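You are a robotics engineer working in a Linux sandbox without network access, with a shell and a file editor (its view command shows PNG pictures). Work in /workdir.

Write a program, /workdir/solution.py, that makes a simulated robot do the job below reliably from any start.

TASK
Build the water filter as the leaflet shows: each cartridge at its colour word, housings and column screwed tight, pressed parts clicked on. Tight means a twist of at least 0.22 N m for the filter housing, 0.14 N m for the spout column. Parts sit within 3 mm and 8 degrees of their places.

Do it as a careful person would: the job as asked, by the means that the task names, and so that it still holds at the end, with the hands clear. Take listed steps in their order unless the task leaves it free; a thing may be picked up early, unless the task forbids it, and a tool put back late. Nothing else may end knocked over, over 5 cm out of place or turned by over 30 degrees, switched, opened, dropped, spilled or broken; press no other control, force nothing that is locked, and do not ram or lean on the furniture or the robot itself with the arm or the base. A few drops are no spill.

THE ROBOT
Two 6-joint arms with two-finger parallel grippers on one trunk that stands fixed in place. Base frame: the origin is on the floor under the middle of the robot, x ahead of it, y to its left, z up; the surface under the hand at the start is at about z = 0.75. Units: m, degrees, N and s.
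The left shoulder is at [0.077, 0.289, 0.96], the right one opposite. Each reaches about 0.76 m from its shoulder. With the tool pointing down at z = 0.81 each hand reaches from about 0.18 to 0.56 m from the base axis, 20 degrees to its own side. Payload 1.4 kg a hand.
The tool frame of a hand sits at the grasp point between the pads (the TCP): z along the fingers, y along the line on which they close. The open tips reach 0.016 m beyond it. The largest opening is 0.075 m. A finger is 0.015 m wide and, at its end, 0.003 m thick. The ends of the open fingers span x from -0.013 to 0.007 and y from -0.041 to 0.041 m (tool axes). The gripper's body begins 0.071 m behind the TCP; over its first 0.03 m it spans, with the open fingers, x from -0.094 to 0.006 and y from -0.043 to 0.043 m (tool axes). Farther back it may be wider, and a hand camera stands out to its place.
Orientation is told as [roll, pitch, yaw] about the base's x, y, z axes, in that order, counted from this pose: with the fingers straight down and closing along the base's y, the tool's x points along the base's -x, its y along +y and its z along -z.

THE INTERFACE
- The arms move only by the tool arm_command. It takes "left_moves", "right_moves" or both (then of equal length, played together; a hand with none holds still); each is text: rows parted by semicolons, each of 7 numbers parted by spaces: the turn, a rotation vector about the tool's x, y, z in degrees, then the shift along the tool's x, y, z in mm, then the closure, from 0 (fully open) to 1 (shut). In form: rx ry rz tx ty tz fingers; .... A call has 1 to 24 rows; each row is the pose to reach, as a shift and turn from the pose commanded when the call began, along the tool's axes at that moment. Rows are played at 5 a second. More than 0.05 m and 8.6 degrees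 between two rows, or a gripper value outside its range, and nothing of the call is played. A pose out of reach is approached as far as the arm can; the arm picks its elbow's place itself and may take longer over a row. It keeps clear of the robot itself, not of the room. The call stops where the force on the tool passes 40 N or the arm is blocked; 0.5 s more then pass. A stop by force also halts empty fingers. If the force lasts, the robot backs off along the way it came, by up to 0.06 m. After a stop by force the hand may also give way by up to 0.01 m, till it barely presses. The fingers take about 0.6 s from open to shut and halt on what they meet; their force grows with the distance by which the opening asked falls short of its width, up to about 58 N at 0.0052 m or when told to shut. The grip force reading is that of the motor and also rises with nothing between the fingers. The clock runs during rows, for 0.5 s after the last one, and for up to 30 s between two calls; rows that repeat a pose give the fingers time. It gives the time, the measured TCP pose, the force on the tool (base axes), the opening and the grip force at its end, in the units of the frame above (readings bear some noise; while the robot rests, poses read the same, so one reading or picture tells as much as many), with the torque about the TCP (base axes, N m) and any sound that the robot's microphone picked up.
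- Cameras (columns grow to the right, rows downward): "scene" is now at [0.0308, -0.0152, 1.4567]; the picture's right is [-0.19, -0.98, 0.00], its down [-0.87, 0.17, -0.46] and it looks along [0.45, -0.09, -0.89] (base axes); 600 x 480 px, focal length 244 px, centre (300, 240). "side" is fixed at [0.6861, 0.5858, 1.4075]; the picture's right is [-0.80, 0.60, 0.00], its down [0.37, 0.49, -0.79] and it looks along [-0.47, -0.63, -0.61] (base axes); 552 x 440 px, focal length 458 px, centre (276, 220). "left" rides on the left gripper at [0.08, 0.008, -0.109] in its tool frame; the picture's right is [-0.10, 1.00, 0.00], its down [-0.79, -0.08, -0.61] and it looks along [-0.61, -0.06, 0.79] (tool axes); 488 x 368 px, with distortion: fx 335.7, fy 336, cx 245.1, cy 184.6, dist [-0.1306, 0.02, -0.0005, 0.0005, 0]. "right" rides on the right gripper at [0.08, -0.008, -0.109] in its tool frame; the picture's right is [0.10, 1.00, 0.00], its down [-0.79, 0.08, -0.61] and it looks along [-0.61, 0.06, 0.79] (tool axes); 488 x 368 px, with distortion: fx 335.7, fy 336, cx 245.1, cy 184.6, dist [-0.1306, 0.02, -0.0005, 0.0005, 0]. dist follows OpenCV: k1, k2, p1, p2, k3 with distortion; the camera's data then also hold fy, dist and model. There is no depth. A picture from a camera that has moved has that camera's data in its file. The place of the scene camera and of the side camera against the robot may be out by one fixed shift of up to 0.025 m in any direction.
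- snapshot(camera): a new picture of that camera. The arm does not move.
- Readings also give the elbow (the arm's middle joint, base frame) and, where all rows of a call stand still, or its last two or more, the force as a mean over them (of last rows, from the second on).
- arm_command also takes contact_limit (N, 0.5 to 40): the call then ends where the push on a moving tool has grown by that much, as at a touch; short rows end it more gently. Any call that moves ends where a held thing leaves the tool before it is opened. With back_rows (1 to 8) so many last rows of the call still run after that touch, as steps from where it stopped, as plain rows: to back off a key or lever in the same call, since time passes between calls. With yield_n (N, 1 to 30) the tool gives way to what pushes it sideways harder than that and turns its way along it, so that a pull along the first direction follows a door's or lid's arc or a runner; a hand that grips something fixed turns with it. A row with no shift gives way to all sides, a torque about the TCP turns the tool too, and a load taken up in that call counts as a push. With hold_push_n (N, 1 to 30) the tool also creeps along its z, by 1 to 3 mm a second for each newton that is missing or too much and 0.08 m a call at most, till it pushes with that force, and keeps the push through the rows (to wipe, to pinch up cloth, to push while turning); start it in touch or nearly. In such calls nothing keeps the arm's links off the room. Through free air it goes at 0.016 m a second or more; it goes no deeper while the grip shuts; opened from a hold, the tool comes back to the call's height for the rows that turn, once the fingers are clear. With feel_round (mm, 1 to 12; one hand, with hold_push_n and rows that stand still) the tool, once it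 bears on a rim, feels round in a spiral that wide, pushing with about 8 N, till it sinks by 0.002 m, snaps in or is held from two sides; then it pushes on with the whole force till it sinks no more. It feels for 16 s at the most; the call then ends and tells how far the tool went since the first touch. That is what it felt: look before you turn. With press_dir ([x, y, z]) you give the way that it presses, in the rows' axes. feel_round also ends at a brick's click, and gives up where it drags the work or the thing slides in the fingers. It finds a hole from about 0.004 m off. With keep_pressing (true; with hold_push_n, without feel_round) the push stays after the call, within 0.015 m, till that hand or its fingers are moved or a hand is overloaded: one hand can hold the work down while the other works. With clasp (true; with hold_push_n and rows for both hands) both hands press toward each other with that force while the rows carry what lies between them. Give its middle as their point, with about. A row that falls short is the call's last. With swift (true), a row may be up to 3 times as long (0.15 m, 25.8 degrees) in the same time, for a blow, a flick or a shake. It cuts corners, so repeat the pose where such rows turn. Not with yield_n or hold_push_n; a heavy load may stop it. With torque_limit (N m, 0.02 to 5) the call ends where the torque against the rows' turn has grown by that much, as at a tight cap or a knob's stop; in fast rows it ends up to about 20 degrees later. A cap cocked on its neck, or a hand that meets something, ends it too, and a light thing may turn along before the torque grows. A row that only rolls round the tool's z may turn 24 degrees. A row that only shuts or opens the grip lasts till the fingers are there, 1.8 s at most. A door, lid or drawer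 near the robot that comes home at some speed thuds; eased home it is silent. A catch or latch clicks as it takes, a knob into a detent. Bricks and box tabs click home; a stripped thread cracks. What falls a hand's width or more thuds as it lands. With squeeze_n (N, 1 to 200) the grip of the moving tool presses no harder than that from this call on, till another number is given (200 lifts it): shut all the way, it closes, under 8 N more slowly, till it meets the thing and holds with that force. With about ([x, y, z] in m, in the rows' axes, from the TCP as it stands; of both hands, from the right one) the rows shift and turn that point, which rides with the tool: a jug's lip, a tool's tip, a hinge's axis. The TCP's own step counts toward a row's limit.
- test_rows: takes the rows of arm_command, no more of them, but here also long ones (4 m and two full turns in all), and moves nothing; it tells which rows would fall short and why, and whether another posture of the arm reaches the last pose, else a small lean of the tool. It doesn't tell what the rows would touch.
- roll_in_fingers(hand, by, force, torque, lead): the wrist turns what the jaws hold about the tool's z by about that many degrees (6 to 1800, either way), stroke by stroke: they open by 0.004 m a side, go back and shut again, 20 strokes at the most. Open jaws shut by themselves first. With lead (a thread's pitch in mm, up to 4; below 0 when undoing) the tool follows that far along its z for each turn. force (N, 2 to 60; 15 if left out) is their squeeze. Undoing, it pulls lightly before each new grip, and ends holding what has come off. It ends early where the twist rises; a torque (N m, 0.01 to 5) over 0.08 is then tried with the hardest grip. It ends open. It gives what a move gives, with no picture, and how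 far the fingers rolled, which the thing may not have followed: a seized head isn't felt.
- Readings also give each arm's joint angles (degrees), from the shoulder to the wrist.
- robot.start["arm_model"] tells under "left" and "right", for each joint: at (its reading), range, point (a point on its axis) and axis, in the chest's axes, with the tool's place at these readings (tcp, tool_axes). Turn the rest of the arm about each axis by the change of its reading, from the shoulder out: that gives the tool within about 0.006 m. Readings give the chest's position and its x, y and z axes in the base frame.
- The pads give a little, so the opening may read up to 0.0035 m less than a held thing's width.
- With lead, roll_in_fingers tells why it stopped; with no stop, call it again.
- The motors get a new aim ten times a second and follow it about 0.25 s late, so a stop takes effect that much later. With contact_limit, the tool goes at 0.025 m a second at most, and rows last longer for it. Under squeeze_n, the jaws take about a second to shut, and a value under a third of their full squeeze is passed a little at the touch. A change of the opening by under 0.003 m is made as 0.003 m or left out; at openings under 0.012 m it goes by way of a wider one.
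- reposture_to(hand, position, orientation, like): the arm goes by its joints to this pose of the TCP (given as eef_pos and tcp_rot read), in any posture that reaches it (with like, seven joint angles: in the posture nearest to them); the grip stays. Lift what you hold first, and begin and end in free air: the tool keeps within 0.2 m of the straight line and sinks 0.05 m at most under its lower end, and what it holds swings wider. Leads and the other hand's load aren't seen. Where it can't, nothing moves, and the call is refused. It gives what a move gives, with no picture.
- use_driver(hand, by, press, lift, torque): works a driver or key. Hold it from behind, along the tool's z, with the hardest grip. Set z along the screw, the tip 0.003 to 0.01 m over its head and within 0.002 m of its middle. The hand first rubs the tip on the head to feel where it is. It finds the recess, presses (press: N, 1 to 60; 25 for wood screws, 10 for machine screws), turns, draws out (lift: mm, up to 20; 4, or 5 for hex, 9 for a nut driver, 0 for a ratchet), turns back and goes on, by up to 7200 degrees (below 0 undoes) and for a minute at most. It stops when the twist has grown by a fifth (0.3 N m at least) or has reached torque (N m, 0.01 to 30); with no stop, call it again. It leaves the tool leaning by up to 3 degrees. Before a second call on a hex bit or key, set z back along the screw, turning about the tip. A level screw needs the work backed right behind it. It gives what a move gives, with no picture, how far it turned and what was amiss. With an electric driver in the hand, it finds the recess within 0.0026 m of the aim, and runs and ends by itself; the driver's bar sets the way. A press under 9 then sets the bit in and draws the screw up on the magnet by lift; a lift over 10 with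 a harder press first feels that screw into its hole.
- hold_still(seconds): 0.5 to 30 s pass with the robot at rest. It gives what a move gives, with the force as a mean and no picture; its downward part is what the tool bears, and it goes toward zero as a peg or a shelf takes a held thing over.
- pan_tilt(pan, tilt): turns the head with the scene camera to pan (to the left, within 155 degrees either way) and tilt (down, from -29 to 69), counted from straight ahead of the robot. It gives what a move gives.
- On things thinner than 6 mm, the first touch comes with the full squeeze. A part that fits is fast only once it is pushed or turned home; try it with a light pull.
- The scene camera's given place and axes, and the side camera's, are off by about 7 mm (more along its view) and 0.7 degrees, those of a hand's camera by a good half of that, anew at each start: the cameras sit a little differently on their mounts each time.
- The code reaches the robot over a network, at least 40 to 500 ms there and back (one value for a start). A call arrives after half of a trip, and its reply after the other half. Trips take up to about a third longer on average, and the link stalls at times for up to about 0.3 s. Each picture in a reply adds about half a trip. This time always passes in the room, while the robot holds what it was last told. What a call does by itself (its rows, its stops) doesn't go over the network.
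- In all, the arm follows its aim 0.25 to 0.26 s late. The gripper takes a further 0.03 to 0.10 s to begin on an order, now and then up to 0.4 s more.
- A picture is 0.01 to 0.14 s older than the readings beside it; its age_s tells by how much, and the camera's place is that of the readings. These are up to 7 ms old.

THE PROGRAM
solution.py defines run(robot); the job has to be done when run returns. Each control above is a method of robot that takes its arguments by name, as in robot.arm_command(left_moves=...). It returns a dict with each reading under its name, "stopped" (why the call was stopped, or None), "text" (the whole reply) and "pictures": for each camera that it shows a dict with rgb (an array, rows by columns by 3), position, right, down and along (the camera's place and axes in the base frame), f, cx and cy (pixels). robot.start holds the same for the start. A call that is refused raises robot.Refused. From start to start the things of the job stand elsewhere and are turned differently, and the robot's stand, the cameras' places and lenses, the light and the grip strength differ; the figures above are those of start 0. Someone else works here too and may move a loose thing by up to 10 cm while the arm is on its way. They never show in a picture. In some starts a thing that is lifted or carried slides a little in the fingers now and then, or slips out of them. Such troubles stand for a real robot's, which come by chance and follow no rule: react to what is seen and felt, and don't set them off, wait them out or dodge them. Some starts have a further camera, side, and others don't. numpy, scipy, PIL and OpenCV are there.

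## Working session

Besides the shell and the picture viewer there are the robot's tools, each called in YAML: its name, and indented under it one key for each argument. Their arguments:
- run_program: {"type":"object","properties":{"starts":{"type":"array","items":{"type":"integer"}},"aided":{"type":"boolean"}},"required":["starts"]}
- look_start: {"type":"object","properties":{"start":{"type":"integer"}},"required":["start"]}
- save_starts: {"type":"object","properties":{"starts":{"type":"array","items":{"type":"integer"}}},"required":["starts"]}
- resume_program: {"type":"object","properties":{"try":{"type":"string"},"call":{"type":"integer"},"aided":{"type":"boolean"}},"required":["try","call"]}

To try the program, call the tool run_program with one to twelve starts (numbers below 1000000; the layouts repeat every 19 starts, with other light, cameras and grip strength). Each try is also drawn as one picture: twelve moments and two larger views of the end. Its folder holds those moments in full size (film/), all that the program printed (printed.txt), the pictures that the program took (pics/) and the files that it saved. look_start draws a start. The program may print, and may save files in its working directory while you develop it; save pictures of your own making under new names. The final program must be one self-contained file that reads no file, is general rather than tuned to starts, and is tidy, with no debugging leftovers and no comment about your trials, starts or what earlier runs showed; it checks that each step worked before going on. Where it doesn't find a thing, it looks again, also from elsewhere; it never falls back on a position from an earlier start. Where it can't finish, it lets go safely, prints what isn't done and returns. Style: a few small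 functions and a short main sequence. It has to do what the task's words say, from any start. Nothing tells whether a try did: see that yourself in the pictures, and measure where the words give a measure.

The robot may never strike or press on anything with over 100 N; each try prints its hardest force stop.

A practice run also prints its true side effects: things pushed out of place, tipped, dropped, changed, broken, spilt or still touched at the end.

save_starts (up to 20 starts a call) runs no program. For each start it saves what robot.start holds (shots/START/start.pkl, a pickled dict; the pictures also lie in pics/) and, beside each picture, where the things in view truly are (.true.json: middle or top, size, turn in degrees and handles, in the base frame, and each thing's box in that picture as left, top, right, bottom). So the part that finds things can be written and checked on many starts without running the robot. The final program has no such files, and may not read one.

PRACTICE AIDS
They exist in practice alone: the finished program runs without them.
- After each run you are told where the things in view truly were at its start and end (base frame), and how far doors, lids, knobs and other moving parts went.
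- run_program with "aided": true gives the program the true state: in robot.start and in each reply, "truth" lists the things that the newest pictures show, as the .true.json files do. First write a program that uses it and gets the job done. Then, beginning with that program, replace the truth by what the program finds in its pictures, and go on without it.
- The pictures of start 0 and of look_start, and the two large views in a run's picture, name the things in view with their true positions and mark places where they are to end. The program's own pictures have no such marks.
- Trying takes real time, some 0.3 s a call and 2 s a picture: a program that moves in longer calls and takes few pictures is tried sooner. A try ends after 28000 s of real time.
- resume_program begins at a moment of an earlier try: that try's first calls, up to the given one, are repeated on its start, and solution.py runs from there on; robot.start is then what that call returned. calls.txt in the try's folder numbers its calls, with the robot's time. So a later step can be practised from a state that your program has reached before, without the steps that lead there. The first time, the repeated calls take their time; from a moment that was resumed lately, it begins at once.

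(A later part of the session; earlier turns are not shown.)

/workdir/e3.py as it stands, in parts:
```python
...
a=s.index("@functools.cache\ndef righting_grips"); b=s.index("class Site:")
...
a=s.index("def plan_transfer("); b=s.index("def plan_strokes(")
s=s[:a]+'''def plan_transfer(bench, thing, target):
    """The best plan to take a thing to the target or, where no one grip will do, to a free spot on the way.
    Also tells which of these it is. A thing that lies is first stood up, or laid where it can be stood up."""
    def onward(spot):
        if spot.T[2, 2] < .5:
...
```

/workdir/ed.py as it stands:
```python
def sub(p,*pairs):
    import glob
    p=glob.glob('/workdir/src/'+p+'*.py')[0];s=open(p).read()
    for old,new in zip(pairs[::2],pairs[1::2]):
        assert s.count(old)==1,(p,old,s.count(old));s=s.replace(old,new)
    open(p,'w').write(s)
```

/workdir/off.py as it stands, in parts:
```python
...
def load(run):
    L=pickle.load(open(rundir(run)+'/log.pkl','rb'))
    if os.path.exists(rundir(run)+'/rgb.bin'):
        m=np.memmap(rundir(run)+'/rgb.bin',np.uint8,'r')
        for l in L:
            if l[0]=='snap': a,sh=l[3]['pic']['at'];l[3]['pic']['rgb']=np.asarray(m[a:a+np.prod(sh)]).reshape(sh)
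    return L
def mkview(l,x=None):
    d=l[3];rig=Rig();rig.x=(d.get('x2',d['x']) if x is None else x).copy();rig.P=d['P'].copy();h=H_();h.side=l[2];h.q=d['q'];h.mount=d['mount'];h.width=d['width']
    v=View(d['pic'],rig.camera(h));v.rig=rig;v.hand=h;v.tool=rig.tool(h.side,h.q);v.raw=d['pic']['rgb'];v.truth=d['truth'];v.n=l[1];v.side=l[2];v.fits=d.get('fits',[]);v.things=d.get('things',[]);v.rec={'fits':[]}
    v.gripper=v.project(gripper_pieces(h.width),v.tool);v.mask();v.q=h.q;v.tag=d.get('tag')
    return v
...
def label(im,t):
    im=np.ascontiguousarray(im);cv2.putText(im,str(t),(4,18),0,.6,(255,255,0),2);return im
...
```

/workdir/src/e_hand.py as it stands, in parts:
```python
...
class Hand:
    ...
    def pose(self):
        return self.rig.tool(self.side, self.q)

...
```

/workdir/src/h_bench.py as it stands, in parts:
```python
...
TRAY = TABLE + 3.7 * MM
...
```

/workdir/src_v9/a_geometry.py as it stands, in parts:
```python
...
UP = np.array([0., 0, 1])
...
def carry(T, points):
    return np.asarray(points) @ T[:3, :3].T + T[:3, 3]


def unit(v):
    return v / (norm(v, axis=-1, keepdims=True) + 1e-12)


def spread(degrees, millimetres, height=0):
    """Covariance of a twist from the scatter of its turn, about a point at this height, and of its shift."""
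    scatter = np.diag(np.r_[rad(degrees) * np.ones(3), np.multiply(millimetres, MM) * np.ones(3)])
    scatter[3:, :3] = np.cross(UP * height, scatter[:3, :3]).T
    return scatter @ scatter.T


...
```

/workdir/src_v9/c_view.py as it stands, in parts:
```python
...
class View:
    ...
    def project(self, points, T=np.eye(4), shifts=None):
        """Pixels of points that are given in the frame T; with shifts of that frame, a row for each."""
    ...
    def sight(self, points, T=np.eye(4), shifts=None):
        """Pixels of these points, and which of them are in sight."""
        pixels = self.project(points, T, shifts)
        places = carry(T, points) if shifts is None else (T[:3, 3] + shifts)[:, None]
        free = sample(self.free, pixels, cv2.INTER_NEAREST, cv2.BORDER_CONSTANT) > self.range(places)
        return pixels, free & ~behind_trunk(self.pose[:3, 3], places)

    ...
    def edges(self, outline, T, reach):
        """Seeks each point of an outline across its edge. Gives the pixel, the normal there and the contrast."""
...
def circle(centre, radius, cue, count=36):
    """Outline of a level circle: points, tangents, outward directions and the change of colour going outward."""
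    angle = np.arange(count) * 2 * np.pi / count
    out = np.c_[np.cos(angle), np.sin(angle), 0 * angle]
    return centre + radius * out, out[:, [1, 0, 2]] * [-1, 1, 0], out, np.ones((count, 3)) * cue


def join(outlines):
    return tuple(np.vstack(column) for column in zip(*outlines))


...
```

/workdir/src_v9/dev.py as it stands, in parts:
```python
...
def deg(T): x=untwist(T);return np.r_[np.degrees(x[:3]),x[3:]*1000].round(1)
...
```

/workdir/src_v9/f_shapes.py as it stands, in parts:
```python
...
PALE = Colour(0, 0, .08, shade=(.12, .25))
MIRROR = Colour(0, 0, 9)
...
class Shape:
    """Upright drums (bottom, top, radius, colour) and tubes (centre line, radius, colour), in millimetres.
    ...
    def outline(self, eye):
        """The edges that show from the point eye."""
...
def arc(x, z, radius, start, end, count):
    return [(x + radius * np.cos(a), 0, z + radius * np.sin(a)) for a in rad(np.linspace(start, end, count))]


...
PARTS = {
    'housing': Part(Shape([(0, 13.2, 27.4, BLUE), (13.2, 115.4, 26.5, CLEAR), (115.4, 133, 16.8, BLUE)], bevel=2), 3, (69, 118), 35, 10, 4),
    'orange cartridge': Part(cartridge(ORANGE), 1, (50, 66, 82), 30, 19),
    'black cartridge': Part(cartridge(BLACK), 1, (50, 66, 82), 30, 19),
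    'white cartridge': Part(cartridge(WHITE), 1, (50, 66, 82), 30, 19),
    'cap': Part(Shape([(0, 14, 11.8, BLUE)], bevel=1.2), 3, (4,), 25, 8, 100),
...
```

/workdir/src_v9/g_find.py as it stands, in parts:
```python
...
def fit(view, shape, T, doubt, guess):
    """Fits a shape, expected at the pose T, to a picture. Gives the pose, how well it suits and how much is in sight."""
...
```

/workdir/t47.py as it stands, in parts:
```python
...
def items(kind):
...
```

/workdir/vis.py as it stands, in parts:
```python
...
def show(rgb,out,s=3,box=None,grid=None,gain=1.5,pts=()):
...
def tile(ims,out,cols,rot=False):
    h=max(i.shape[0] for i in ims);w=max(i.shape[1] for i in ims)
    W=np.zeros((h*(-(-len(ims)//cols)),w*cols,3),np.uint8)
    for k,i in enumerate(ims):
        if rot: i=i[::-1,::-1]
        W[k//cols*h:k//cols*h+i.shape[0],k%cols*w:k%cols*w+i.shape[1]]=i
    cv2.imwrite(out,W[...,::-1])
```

View /workdir/v/b.png

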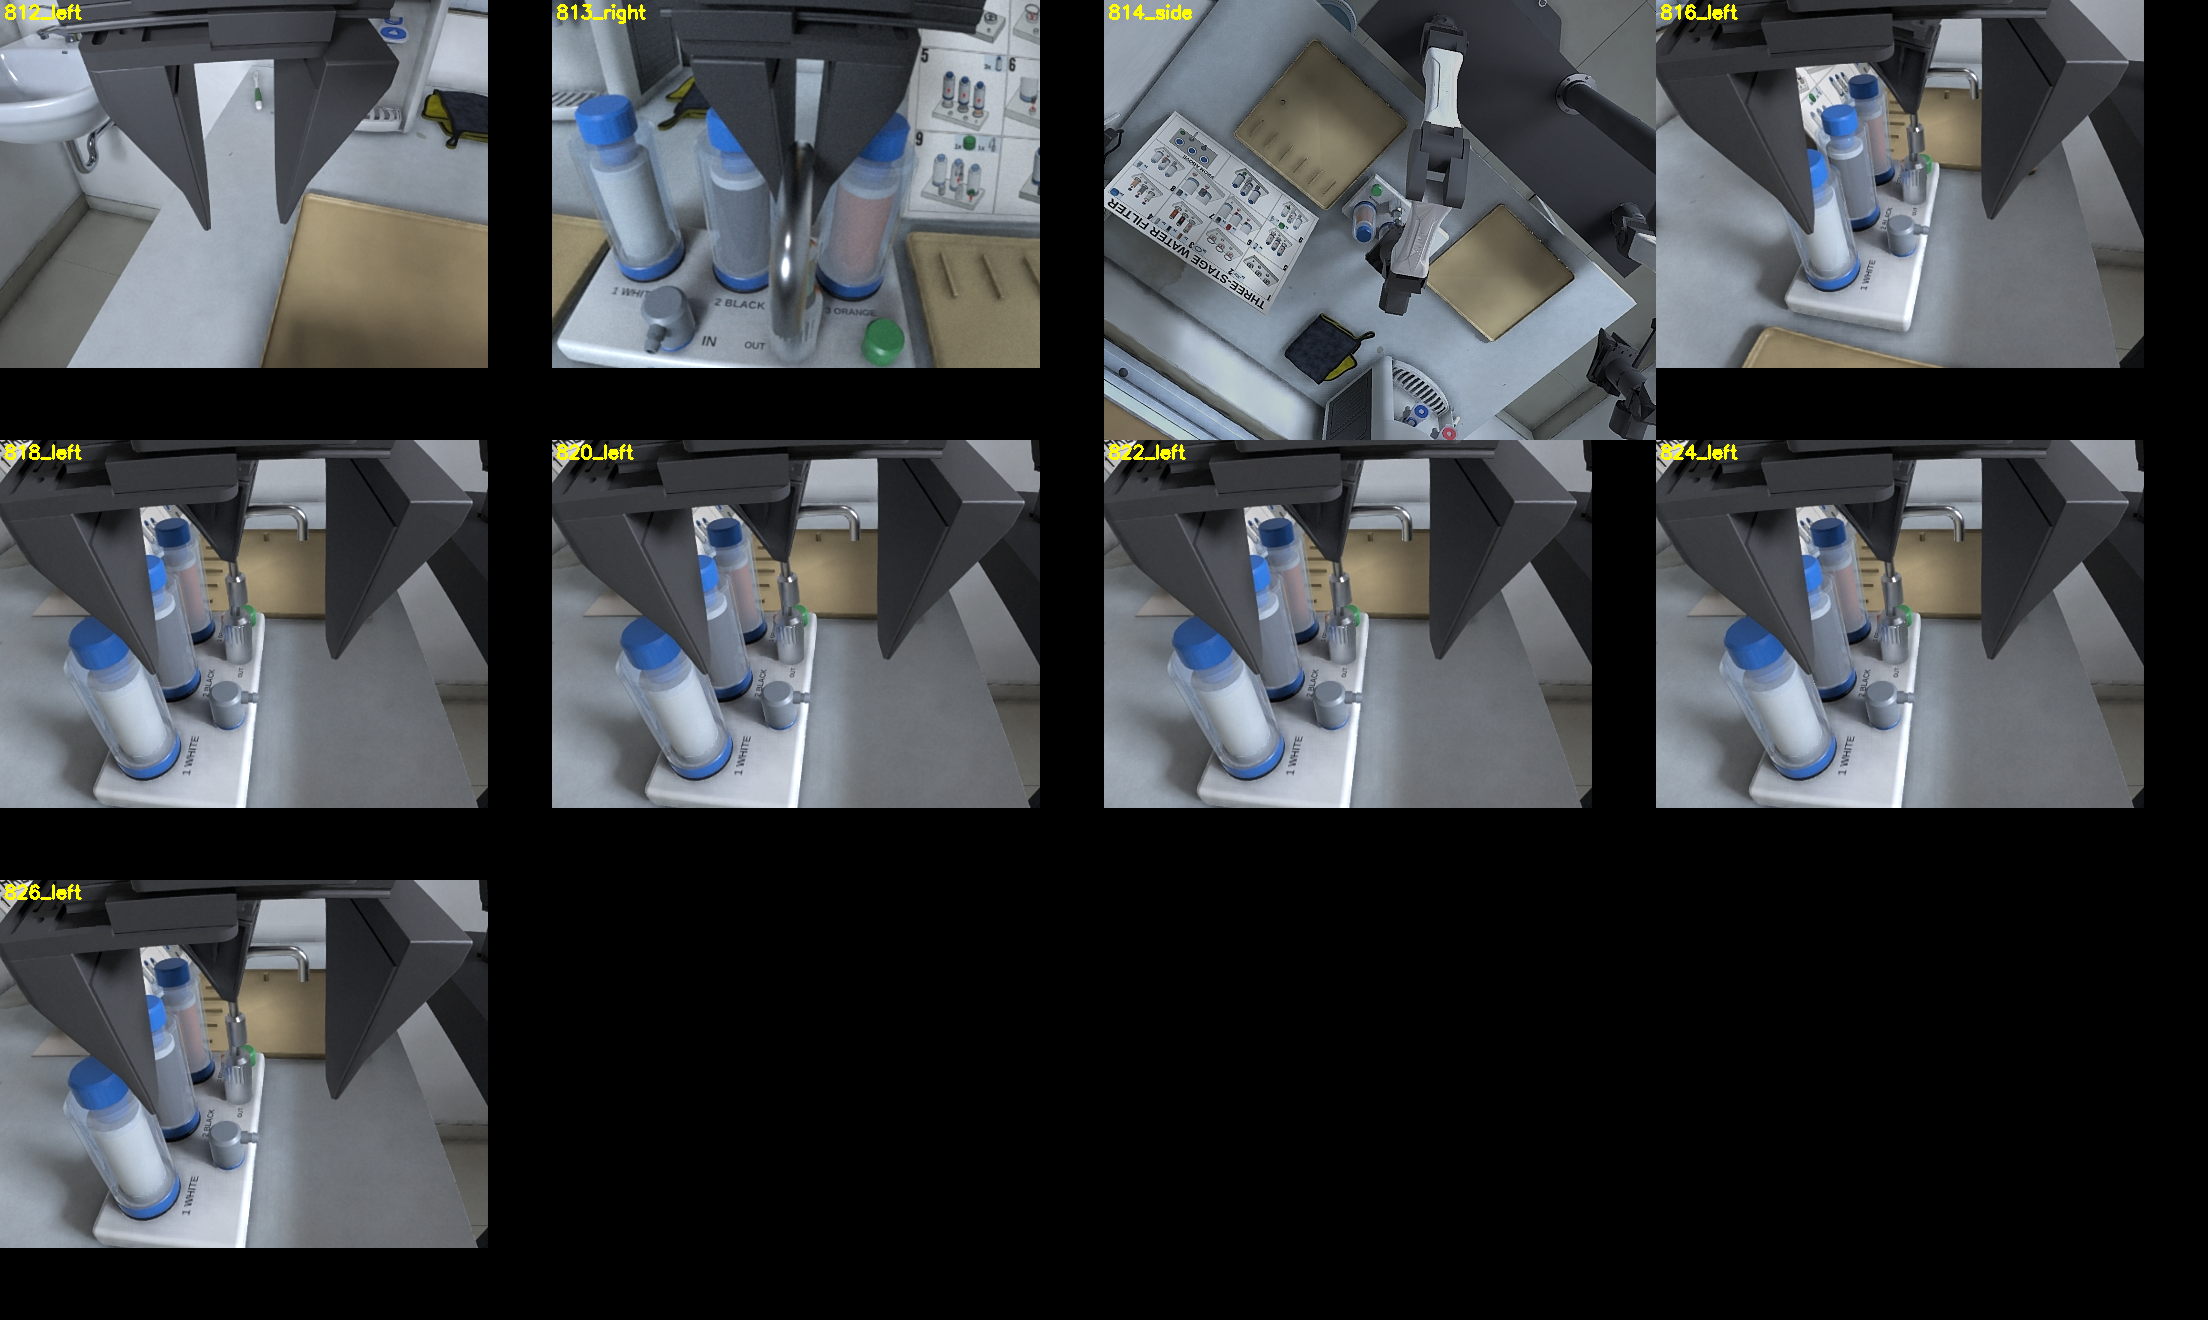

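View /workdir/v/a.png

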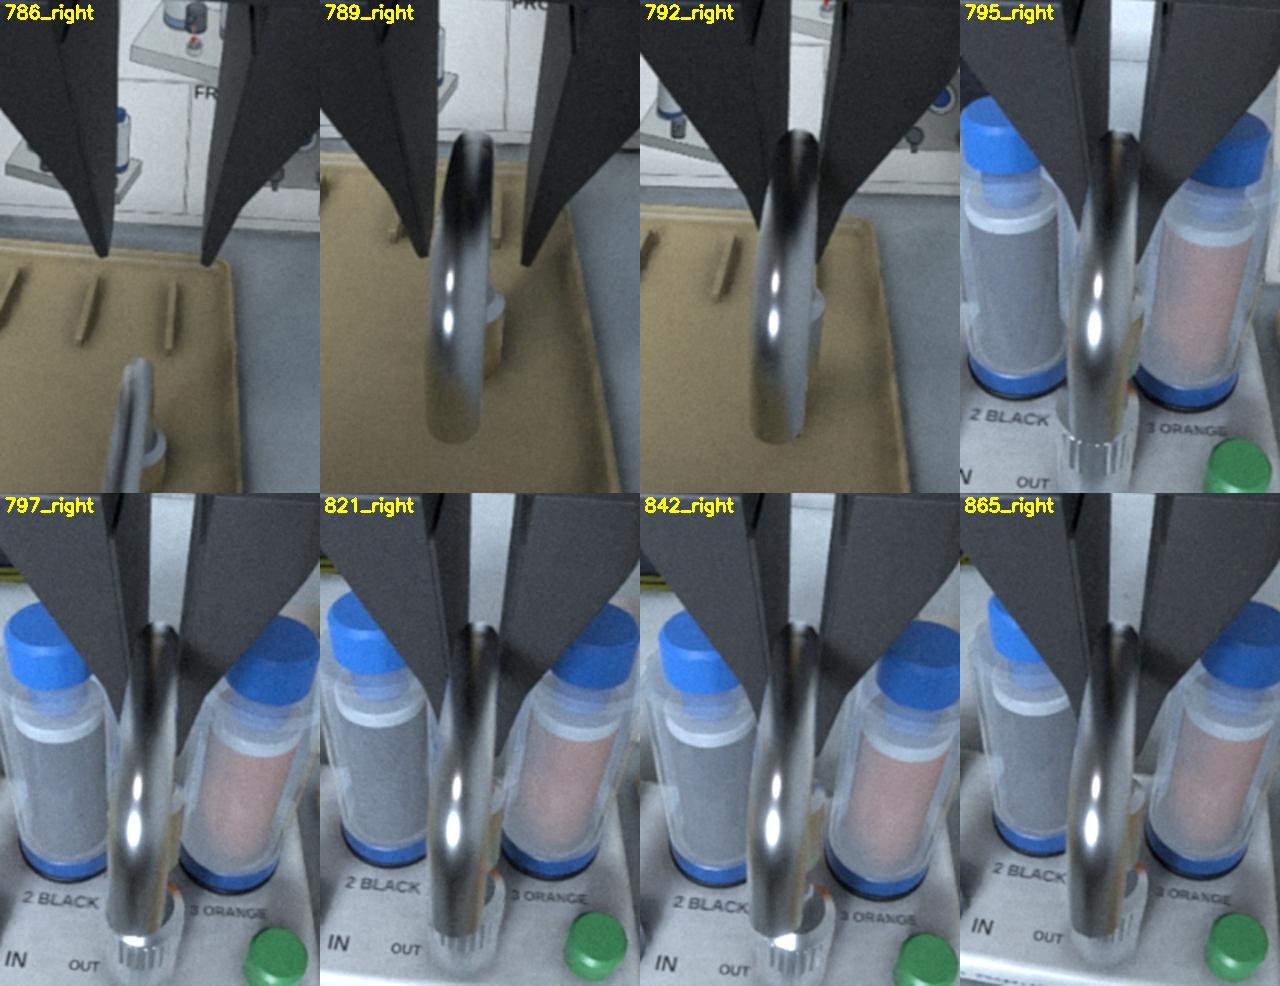

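```bash
cd /workdir && cp -r src src_v10 && grep -l "fit spout held" runs/*/dev.txt | wc -l; grep -l "fit spout held" runs/*/dev.txt | cut -d/ -f2 | tr '\n' ' '; cat ed.py; cat src/a_geometry.py | sed -n 1,110p
```

```text
38
023_start38 023_start45 024_start58 024_start65 024_start66 025_start100 025_start97 028_start102 028_start111 028_start114 028_start115 028_start117 028_start129 029_start134 029_start141 029_start148 029_start149 033_start153 033_start154 033_start157 033_start158 033_start159 033_start162 033_start163 033_start165 033_start167 033_start170 033_start171 033_start182 035_start203 035_start204 035_start206 035_start208 035_start211 035_start222 035_start223 035_start225 035_start244 def sub(p,*pairs):
    import glob
    p=glob.glob('/workdir/src/'+p+'*.py')[0];s=open(p).read()
    for old,new in zip(pairs[::2],pairs[1::2]):
        assert s.count(old)==1,(p,old,s.count(old));s=s.replace(old,new)
    open(p,'w').write(s)
"""Builds the three-stage water filter with both arms, guided by the hand cameras."""
import base64
import contextlib
import copy
import functools
import itertools
import zlib
from collections import namedtuple

import cv2
import numpy as np
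from numpy import radians as rad
from numpy.linalg import inv, norm
from scipy.spatial.transform import Rotation

MM = .001
UP = np.array([0., 0, 1])
TABLE = .75


# ---------------------------------------------------------------- frames and kinematics

def turn(axis, angle):
    """Rotation matrix about a coordinate axis."""
    i, j = (axis + 1) % 3, (axis + 2) % 3
    R = np.eye(3)
    R[i, i] = R[j, j] = np.cos(angle)
    R[j, i], R[i, j] = np.sin(angle), -np.sin(angle)
    return R


def frame(R=np.eye(3), p=(0, 0, 0)):
    T = np.eye(4)
    T[:3, :3], T[:3, 3] = R, p
    return T


def flat(x, y, z, yaw=0):
    """An upright frame."""
    return frame(turn(2, yaw), (x, y, z))


def raised(T, height):
    return frame(p=UP * height) @ T


def heading(T):
    return np.arctan2(-T[0, 1], T[1, 1])


def swivelled(T, angle):
    """The pose T, turned about the upright through it."""
    return frame(turn(2, angle) @ T[:3, :3], T[:3, 3])


def twist(x):
    return frame(cv2.Rodrigues(np.array(x[:3], float))[0], x[3:6])


def untwist(T):
    return np.r_[Rotation.from_matrix(T[:3, :3]).as_rotvec(), T[:3, 3]]


def differ(A, B, millimetres, degrees):
    x = untwist(inv(A) @ B)
    return norm(x[3:]) > millimetres * MM or norm(x[:3]) > rad(degrees)


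def carry(T, points):
    return np.asarray(points) @ T[:3, :3].T + T[:3, 3]


def unit(v):
    return v / (norm(v, axis=-1, keepdims=True) + 1e-12)


def spread(degrees, millimetres, height=0):
    """Covariance of a twist from the scatter of its turn, about a point at this height, and of its shift."""
    scatter = np.diag(np.r_[rad(degrees) * np.ones(3), np.multiply(millimetres, MM) * np.ones(3)])
    scatter[3:, :3] = np.cross(UP * height, scatter[:3, :3]).T
    return scatter @ scatter.T


DOWN = np.diag([-1., 1, -1])
UPPER_ARM, FOREARM, WRIST, PALM = .264, np.array([.245, 0, .06]), .074, np.array([.044, 0, .1663])
LOW, HIGH = rad([-140, -85, -62, -85, -84, -114]), rad([140, 115, 82, 85, 84, 114])


def tool(point, pitch=0, yaw=0):
    """Tool pose with the fingers leaning forward from straight down by pitch, toward the heading yaw (degrees)."""
    return frame(turn(2, rad(yaw)) @ turn(1, -rad(pitch)) @ DOWN, point)


def forward(q):
    """Tool pose, seen from the arm's first joint."""
    swing = turn(2, q[0])
    wrist = swing @ turn(1, q[1] + q[2] + q[3])
    R = wrist @ turn(2, q[4]) @ turn(0, q[5]) @ turn(1, np.pi / 2)
    arm = [.02, 0, 0] + turn(1, q[1])[:, 2] * UPPER_ARM + turn(1, q[1] + q[2]) @ FOREARM
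    return frame(R, swing @ arm + wrist[:, 0] * WRIST + R @ PALM)


def inverse(T):
    w = T[:3, 3] - T[:3, :3] @ PALM
    swing = np.arctan2(w[1], w[0])
    z = turn(2, -swing) @ T[:3, 2]
    pitch, yaw = np.arctan2(-z[2], z[0]), np.arcsin(z[1])
    out, up, fore = norm(w[:2]) - .02 - WRIST * np.cos(pitch), w[2] + WRIST * np.sin(pitch), norm(FOREARM)
    bend = np.arccos(np.clip((out ** 2 + up ** 2 - UPPER_ARM ** 2 - fore ** 2) / (2 * UPPER_ARM * fore), -1, 1))
    shoulder = np.arctan2(out, up) - np.arctan2(fore * np.sin(bend), UPPER_ARM + fore * np.cos(bend))
```

```bash
cd /workdir && python3 - <<'EOF'
from ed import sub
sub('f_','''        outline = join(lines)
        shown =''','''        outline = join(lines + (self.hook_ends(eye) if self.keyed and self.tall else []))
        shown =''','''    def skin(self, eye):''','''    def hook_ends(self, eye):
        """The crest and the mouth of a hook, which alone tell its height and distance when it points at the eye."""
        line, radius, colour = self.tubes[-1]
        rays = unit(line - eye)
        crest = rays[:, 2].argmax()
        along = np.tile(unit(np.cross(rays[crest], UP)), (5, 1))
        out = unit(np.cross(along, rays[crest]) + along * np.linspace(-.3, .3, 5)[:, None])
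        mouth = circle(line[-1], radius, colour.cue, 24)
        near = mouth[2] @ unit((eye - line[-1]) * [1, 1, 0]) > .5
        return [(line[crest] + out * radius, np.cross(out, rays[crest]), out, 0 * out), tuple(column[near] for column in mouth)]

    def skin(self, eye):''')
EOF
cat > t70.py <<'EOF'
from off import *
import re
runs=[d.split('/')[1] for d in sorted(glob.glob('runs/03[35]*/dev.txt'))+sorted(glob.glob('runs/029*/dev.txt')) if 'fit spout held' in open(d).read()]
out={}
for r in runs:
    V=[mkview(l) for l in load(r) if l[0]=='snap' and any(f[0]=='spout' for f in l[3]['fits'])]
    for v in V: v.raw=np.array(v.raw)
    out[r]=[(l[0],l[1],l[2],{**l[3],'pic':{**l[3]['pic'],'rgb':np.array(l[3]['pic']['rgb'])}}) for l in load(r) if l[0]=='snap' and any(f[0]=='spout' for f in l[3]['fits'])]
    print(r,[l[1] for l in out[r]])
pickle.dump(out,open('spouts.pkl','wb'))
EOF
python3 t70.py
```

```text
033_start153 [820, 823, 826, 829, 845]
033_start154 [682, 685, 688, 691, 709]
033_start157 [769, 772, 775, 778, 797]
033_start158 [595, 598, 601, 604, 621]
033_start159 [690, 693, 696, 699, 711]
033_start162 [691, 694, 697, 700, 715]
033_start163 [714, 717, 720, 723, 737]
033_start165 [726, 729, 732, 735, 750]
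033_start167 [744, 747, 750, 753, 770]
033_start170 [638, 641, 645, 648, 661]
033_start171 [767, 770, 774, 777, 789]
033_start182 [710, 713, 716, 719, 731]
035_start203 [152, 155, 158, 160, 173]
035_start204 [141, 144, 147, 149, 169, 177]
035_start206 [142, 145, 149, 151, 167]
035_start208 [144, 147, 151, 153, 170]
035_start211 [144, 147, 150, 152, 170]
035_start222 [161, 164, 167, 169, 188, 196]
035_start223 [146, 149, 152, 154, 167]
035_start225 [146, 149, 152, 154, 173]
035_start244 [159, 162, 165, 167, 186]
029_start134 [685, 688, 692, 695, 712]
029_start141 [697, 700, 703, 706, 723, 731]
029_start148 [735, 738, 741, 744, 760, 768]
029_start149 [732, 735, 738, 741, 765]
```

```bash
cd /workdir && cat > t71.py <<'EOF'
from off import *
D=pickle.load(open('spouts.pkl','rb'));sh=PARTS['spout'].shape
ims=[]
for r,L in D.items():
    s=r
    for k,l in enumerate(L[:4]):
        v=mkview(l);f=[f for f in v.fits if f[0]=='spout'][0];T=f[2];v.pose=f[4]
        c,m=sh.hook_ends(carry(inv(T),v.pose[:3,3]))
        for o in c,m:
            px,n,con=v.edges(o,T,12);mi=((px-v.project(o[0],T))*n).sum(1)
            s+=' %5.1f(%.2f)'%(np.median(mi),np.nanmedian(np.r_[con,0,9]))
        s+=' |'
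        if k in(1,3) and len(ims)<16 and r>'035': ims.append(label(show(v.raw,None,2,box=(190,10,290,250),gain=200/np.percentile(v.raw,97),pts=[(v.project(sh.outline(carry(inv(T),v.pose[:3,3]))[0],T),(255,0,255))])[::-1,::-1],r[-3:]))
    print(s)
tile(ims,'v/a.png',8)
EOF
python3 t71.py
```

```text
033_start153  -5.0(0.21)  -8.0(4.50) |   2.5(0.63)   3.7(0.32) | -10.2(0.22)  -0.9(0.34) | -10.0(0.52)   1.9(0.53) |
033_start154   2.0(0.07)   0.2(4.50) |  -3.2(0.15)   8.6(0.10) |  -6.7(0.28)   8.0(0.19) | -11.5(0.40)   5.0(0.27) |
033_start157  -7.5(0.33)   5.5(4.50) |   1.7(0.17)   2.7(0.05) |  -5.2(0.40)   2.4(0.05) |  -5.7(0.41)   9.9(0.12) |
033_start158   5.7(0.18)   0.6(4.50) |  -4.5(0.07)   7.9(0.07) | -10.2(0.27)   2.9(0.15) | -12.2(0.00)  -0.6(0.29) |
033_start159  -7.5(0.15)  -1.5(4.50) |  -2.7(0.35)  10.4(0.08) |  -9.0(0.27)  10.1(0.16) |  -9.5(0.29)  12.2(0.00) |
033_start162  -7.2(0.29)  -2.5(4.50) |  -6.0(0.13)   6.1(0.03) | -10.7(0.27)   7.4(0.21) | -12.2(0.00)   6.7(0.21) |
033_start163  -5.5(0.14)  -6.0(4.50) |  -5.5(0.20)   4.7(0.09) |   1.2(0.68)   2.0(0.05) | -12.2(0.00)   6.6(0.23) |
033_start165  -5.2(0.19)  -2.7(4.50) |   3.2(0.84)   6.1(0.12) |  -1.0(0.31)   1.5(0.20) | -11.2(0.25)  -1.9(0.23) |
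033_start167  -4.5(0.21)  -0.7(4.50) |   0.0(0.94)   5.0(0.04) |  -0.2(0.67)  -1.5(0.11) | -10.2(0.27)  -3.7(0.29) |
033_start170 -12.2(0.00)   2.9(4.50) | -10.5(0.32)   4.9(0.13) |  -5.2(0.48)   6.9(0.24) |  -5.2(0.56)   4.6(0.38) |
033_start171  -6.5(0.21)  -1.1(4.50) | -11.7(0.25)   1.4(0.09) |  -6.0(0.31)   8.7(0.13) | -10.7(0.36)   5.7(0.40) |
033_start182  -4.7(0.33)   6.2(4.50) |  -5.7(0.30)  -1.9(0.12) |   7.5(0.69)   3.7(0.17) |   2.7(0.06)   1.9(0.19) |
035_start203  -1.7(0.21)   1.1(4.50) |   6.7(0.63)  -0.5(0.14) |  -2.7(0.32)  -1.2(0.20) |  -6.5(0.30)  -4.1(0.18) |
035_start204  -3.0(0.23) -11.4(4.50) |  -3.0(0.56)   1.5(0.16) |  -2.2(0.62)  -0.5(0.20) |  -6.5(0.43)   1.2(0.38) |
035_start206  -1.7(0.38)   1.0(4.50) |  -6.5(0.17)   1.1(0.23) |  -8.2(0.31)   0.5(0.25) |  -9.7(0.36)   5.6(0.47) |
035_start208  -3.0(0.24)  -0.7(4.50) |   5.5(0.95)  -2.2(0.22) | -11.2(0.37)  -2.1(0.30) | -10.2(0.35)   6.4(0.45) |
035_start211  -2.7(0.91)   0.4(4.50) |  -5.2(0.24)  -0.7(0.22) |  -6.7(0.46)  -4.1(0.23) | -10.7(4.50)   1.1(0.60) |
035_start222   6.2(0.17)   0.0(4.50) |  -2.5(0.52)  -1.0(0.12) |  -7.7(0.31)  -3.4(0.15) | -12.2(0.00)   6.0(0.25) |
035_start223  -2.5(0.27)  -9.5(4.50) |   3.2(0.35)   1.1(0.20) |   0.0(0.61)  -1.0(0.26) |  -8.5(0.35)   5.4(0.34) |
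035_start225  -1.7(0.20)  -3.5(4.50) |  -7.0(0.16)   1.5(0.15) |  -8.7(0.31)  -2.5(0.18) | -10.5(0.19)  -3.4(0.19) |
035_start244  -2.2(0.25)  -3.9(4.50) |  -5.0(0.23)   2.1(0.18) | -12.2(0.00)   0.7(0.18) | -12.2(0.00)  -0.1(0.14) |
029_start134  -4.2(0.11)   3.5(4.50) |  -3.2(0.34)   2.5(0.15) |  10.7(0.17)   0.0(0.20) |  -9.5(0.15)  -5.4(0.13) |
029_start141  -6.0(0.21)   0.7(4.50) |  11.5(0.22)  10.5(0.13) | -10.0(0.31)   8.9(0.15) | -10.5(0.25)   2.5(0.36) |
029_start148  -3.5(0.12)  -9.4(4.50) |  -0.2(0.77)   5.7(0.12) |  -5.2(0.56)   2.5(0.22) |  -9.2(0.26)   3.6(0.50) |
029_start149  -4.0(0.15)  -4.6(4.50) |  -4.7(0.20)   6.1(0.05) |  -2.7(0.38)   2.1(0.06) |  -4.7(0.50)  -0.1(0.08) |
```

View /workdir/v/a.png

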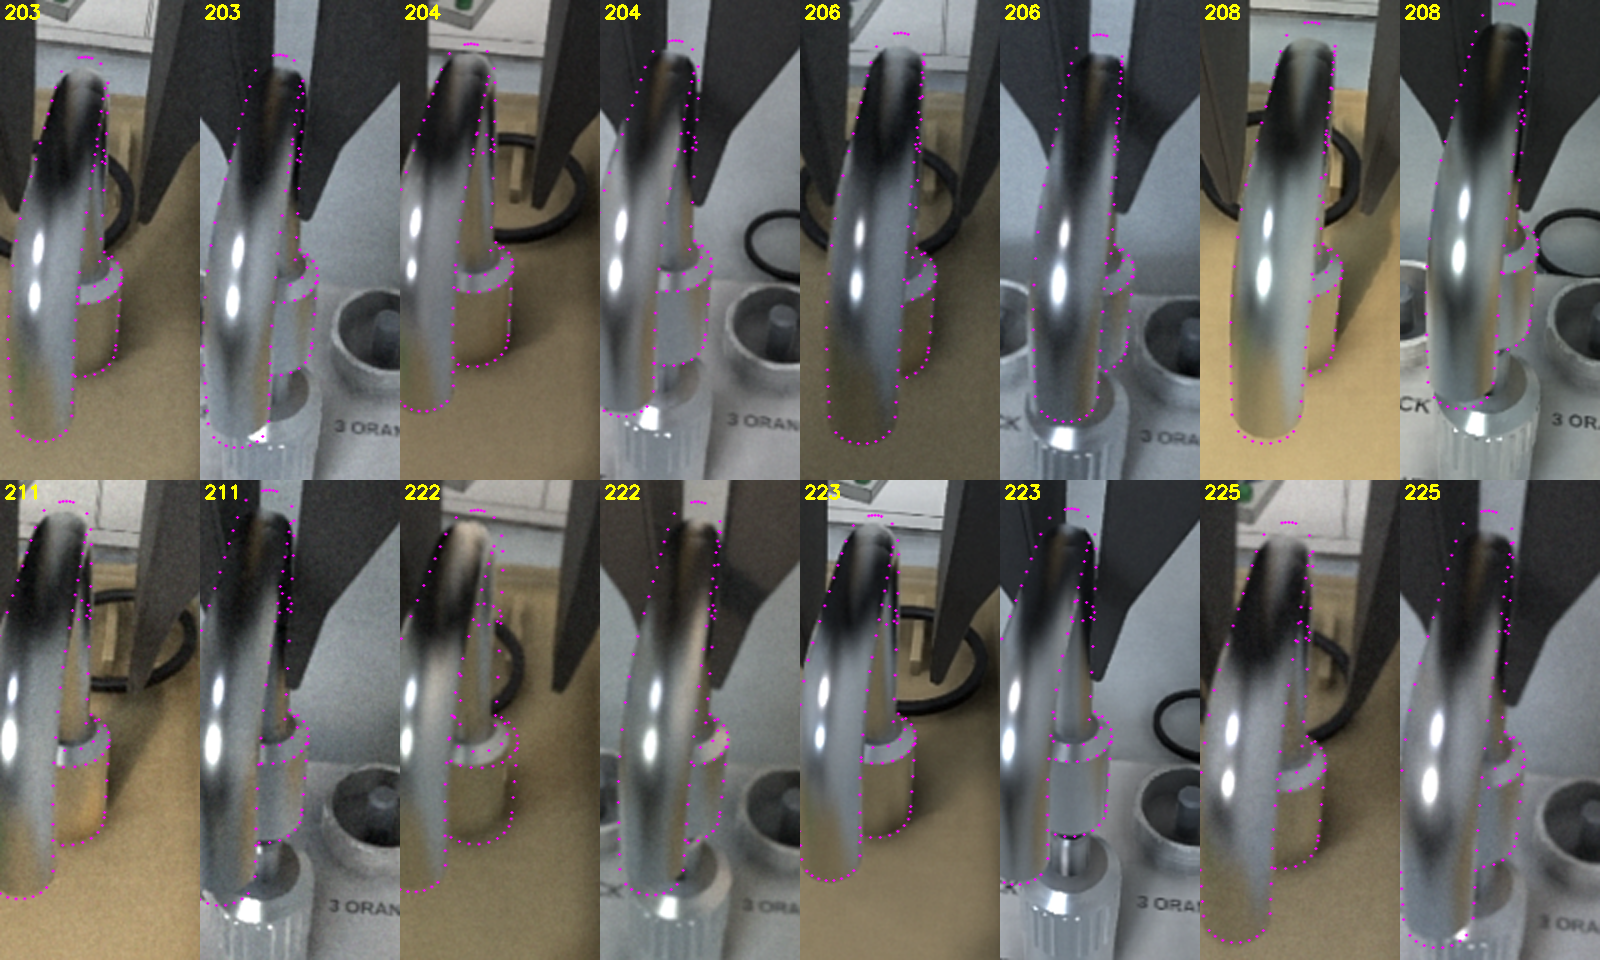

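```bash
cd /workdir && cat > t72.py <<'EOF'
from off import *
import multiprocessing as mp
D=pickle.load(open('spouts.pkl','rb'))
def mk(p):
    r,r1,top,reach,r2,mouth,r0=p
    return Shape([(0, 27, 9.6, MIRROR), (27, 29.5, 7, PALE), (29.5, 62, r0, MIRROR)],
      [(arc(r1, top-r1, r1, 180, 90, 7) + [(x, 0, top) for x in np.linspace(25,45,6)] + arc(reach-r2, top-r2, r2, 90, 0, 8)+[(reach,0,z) for z in np.linspace(top-r2-3,mouth,4)], r, MIRROR)])
p0=np.array([4,21,88.5,63,13,63,4.1])
# extra views: survey views that show the spout from the side
if __name__=='__main__':
    ims=[]
    for r in ['035_start203','035_start204','035_start206','035_start208','035_start211','035_start223']:
        T=[f for f in D[r][0][3]['fits'] if f[0]=='spout'][0][2];T[2,3]=TRAY+.0005
        V=[mkview(l) for l in load(r) if l[0]=='snap' and l[1]<D[r][0][1] and l[2]=='right']
        c=[]
        for v in V:
            px,seen=v.sight(mk(p0).corners,T)
            e=carry(inv(T),v.pose[:3,3]);side=abs(e[1])/norm(e)
            if seen.mean()>.9: c.append((side/norm(e),v))
        c.sort(key=lambda a:-a[0])
        for s,v in c[:2]:
            T2,q,_=fit(v,mk(p0),T,spread((1,1,3),4),T);m=v.project(UP[None]*.05+[.03,0,0],T2)[0].astype(int)
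            print(r,v.n,s,q,deg(inv(T)@T2))
            b=(max(m[0]-70,0),max(m[1]-70,0),m[0]+70,m[1]+70)
            ims.append(label(show(v.raw,None,3,box=b,gain=200/np.percentile(v.raw,97),pts=[(v.project(mk(p0).outline(carry(inv(T2),v.pose[:3,3]))[0],T2),(255,0,255))])[::-1,::-1],r[-3:]))
    tile(ims,'v/a.png',4)
EOF
python3 t72.py; nproc
```

```text
035_start203 30 1.4509558163636438 0.6168547318151492 [ 1.1 -0.4 -0.3 -2.7  0.5 -5.3]
035_start203 35 0.09268253778657716 0.4681210066008576 [-0.2  1.3  4.1  1.9 -4.2  0.6]
035_start204 31 1.475355511166093 0.548497933339054 [-0.8 -1.1 -0.2 -2.3 -0.7 -2.9]
035_start204 40 0.7946062617414608 0.4021407456977492 [ 0.1 -0.8 -0.5  3.7 -3.8 -1.6]
035_start206 25 1.7634418598511272 0.566184249132109 [ 0.2  0.5  1.3  3.4 -0.5 -2.3]
035_start206 31 1.5631485767958602 0.5728692485061321 [ 0.2  0.3 -0.3 -1.  -1.3 -2.5]
035_start208 35 0.23005071065122612 0.58442691061881 [ 0.1  0.1 -0.2 -2.2  0.2 -3.7]
035_start211 30 1.5943077975370865 0.6526747061456123 [-0.2  0.4  1.  -1.7  1.6 -5. ]
035_start211 35 0.1745796332320019 0.43201189115837524 [-0.1 -0.2  0.   2.9 -3.7  0.7]
035_start223 31 1.4643454528409245 0.5830740755651231 [-0.7 -1.  -2.1  0.4 -3.3  0.1]
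035_start223 40 0.7657488637284243 0.4898591225199601 [ 0.5 -0.7 -0.1  3.3 -2.9 -3.5]
2
```

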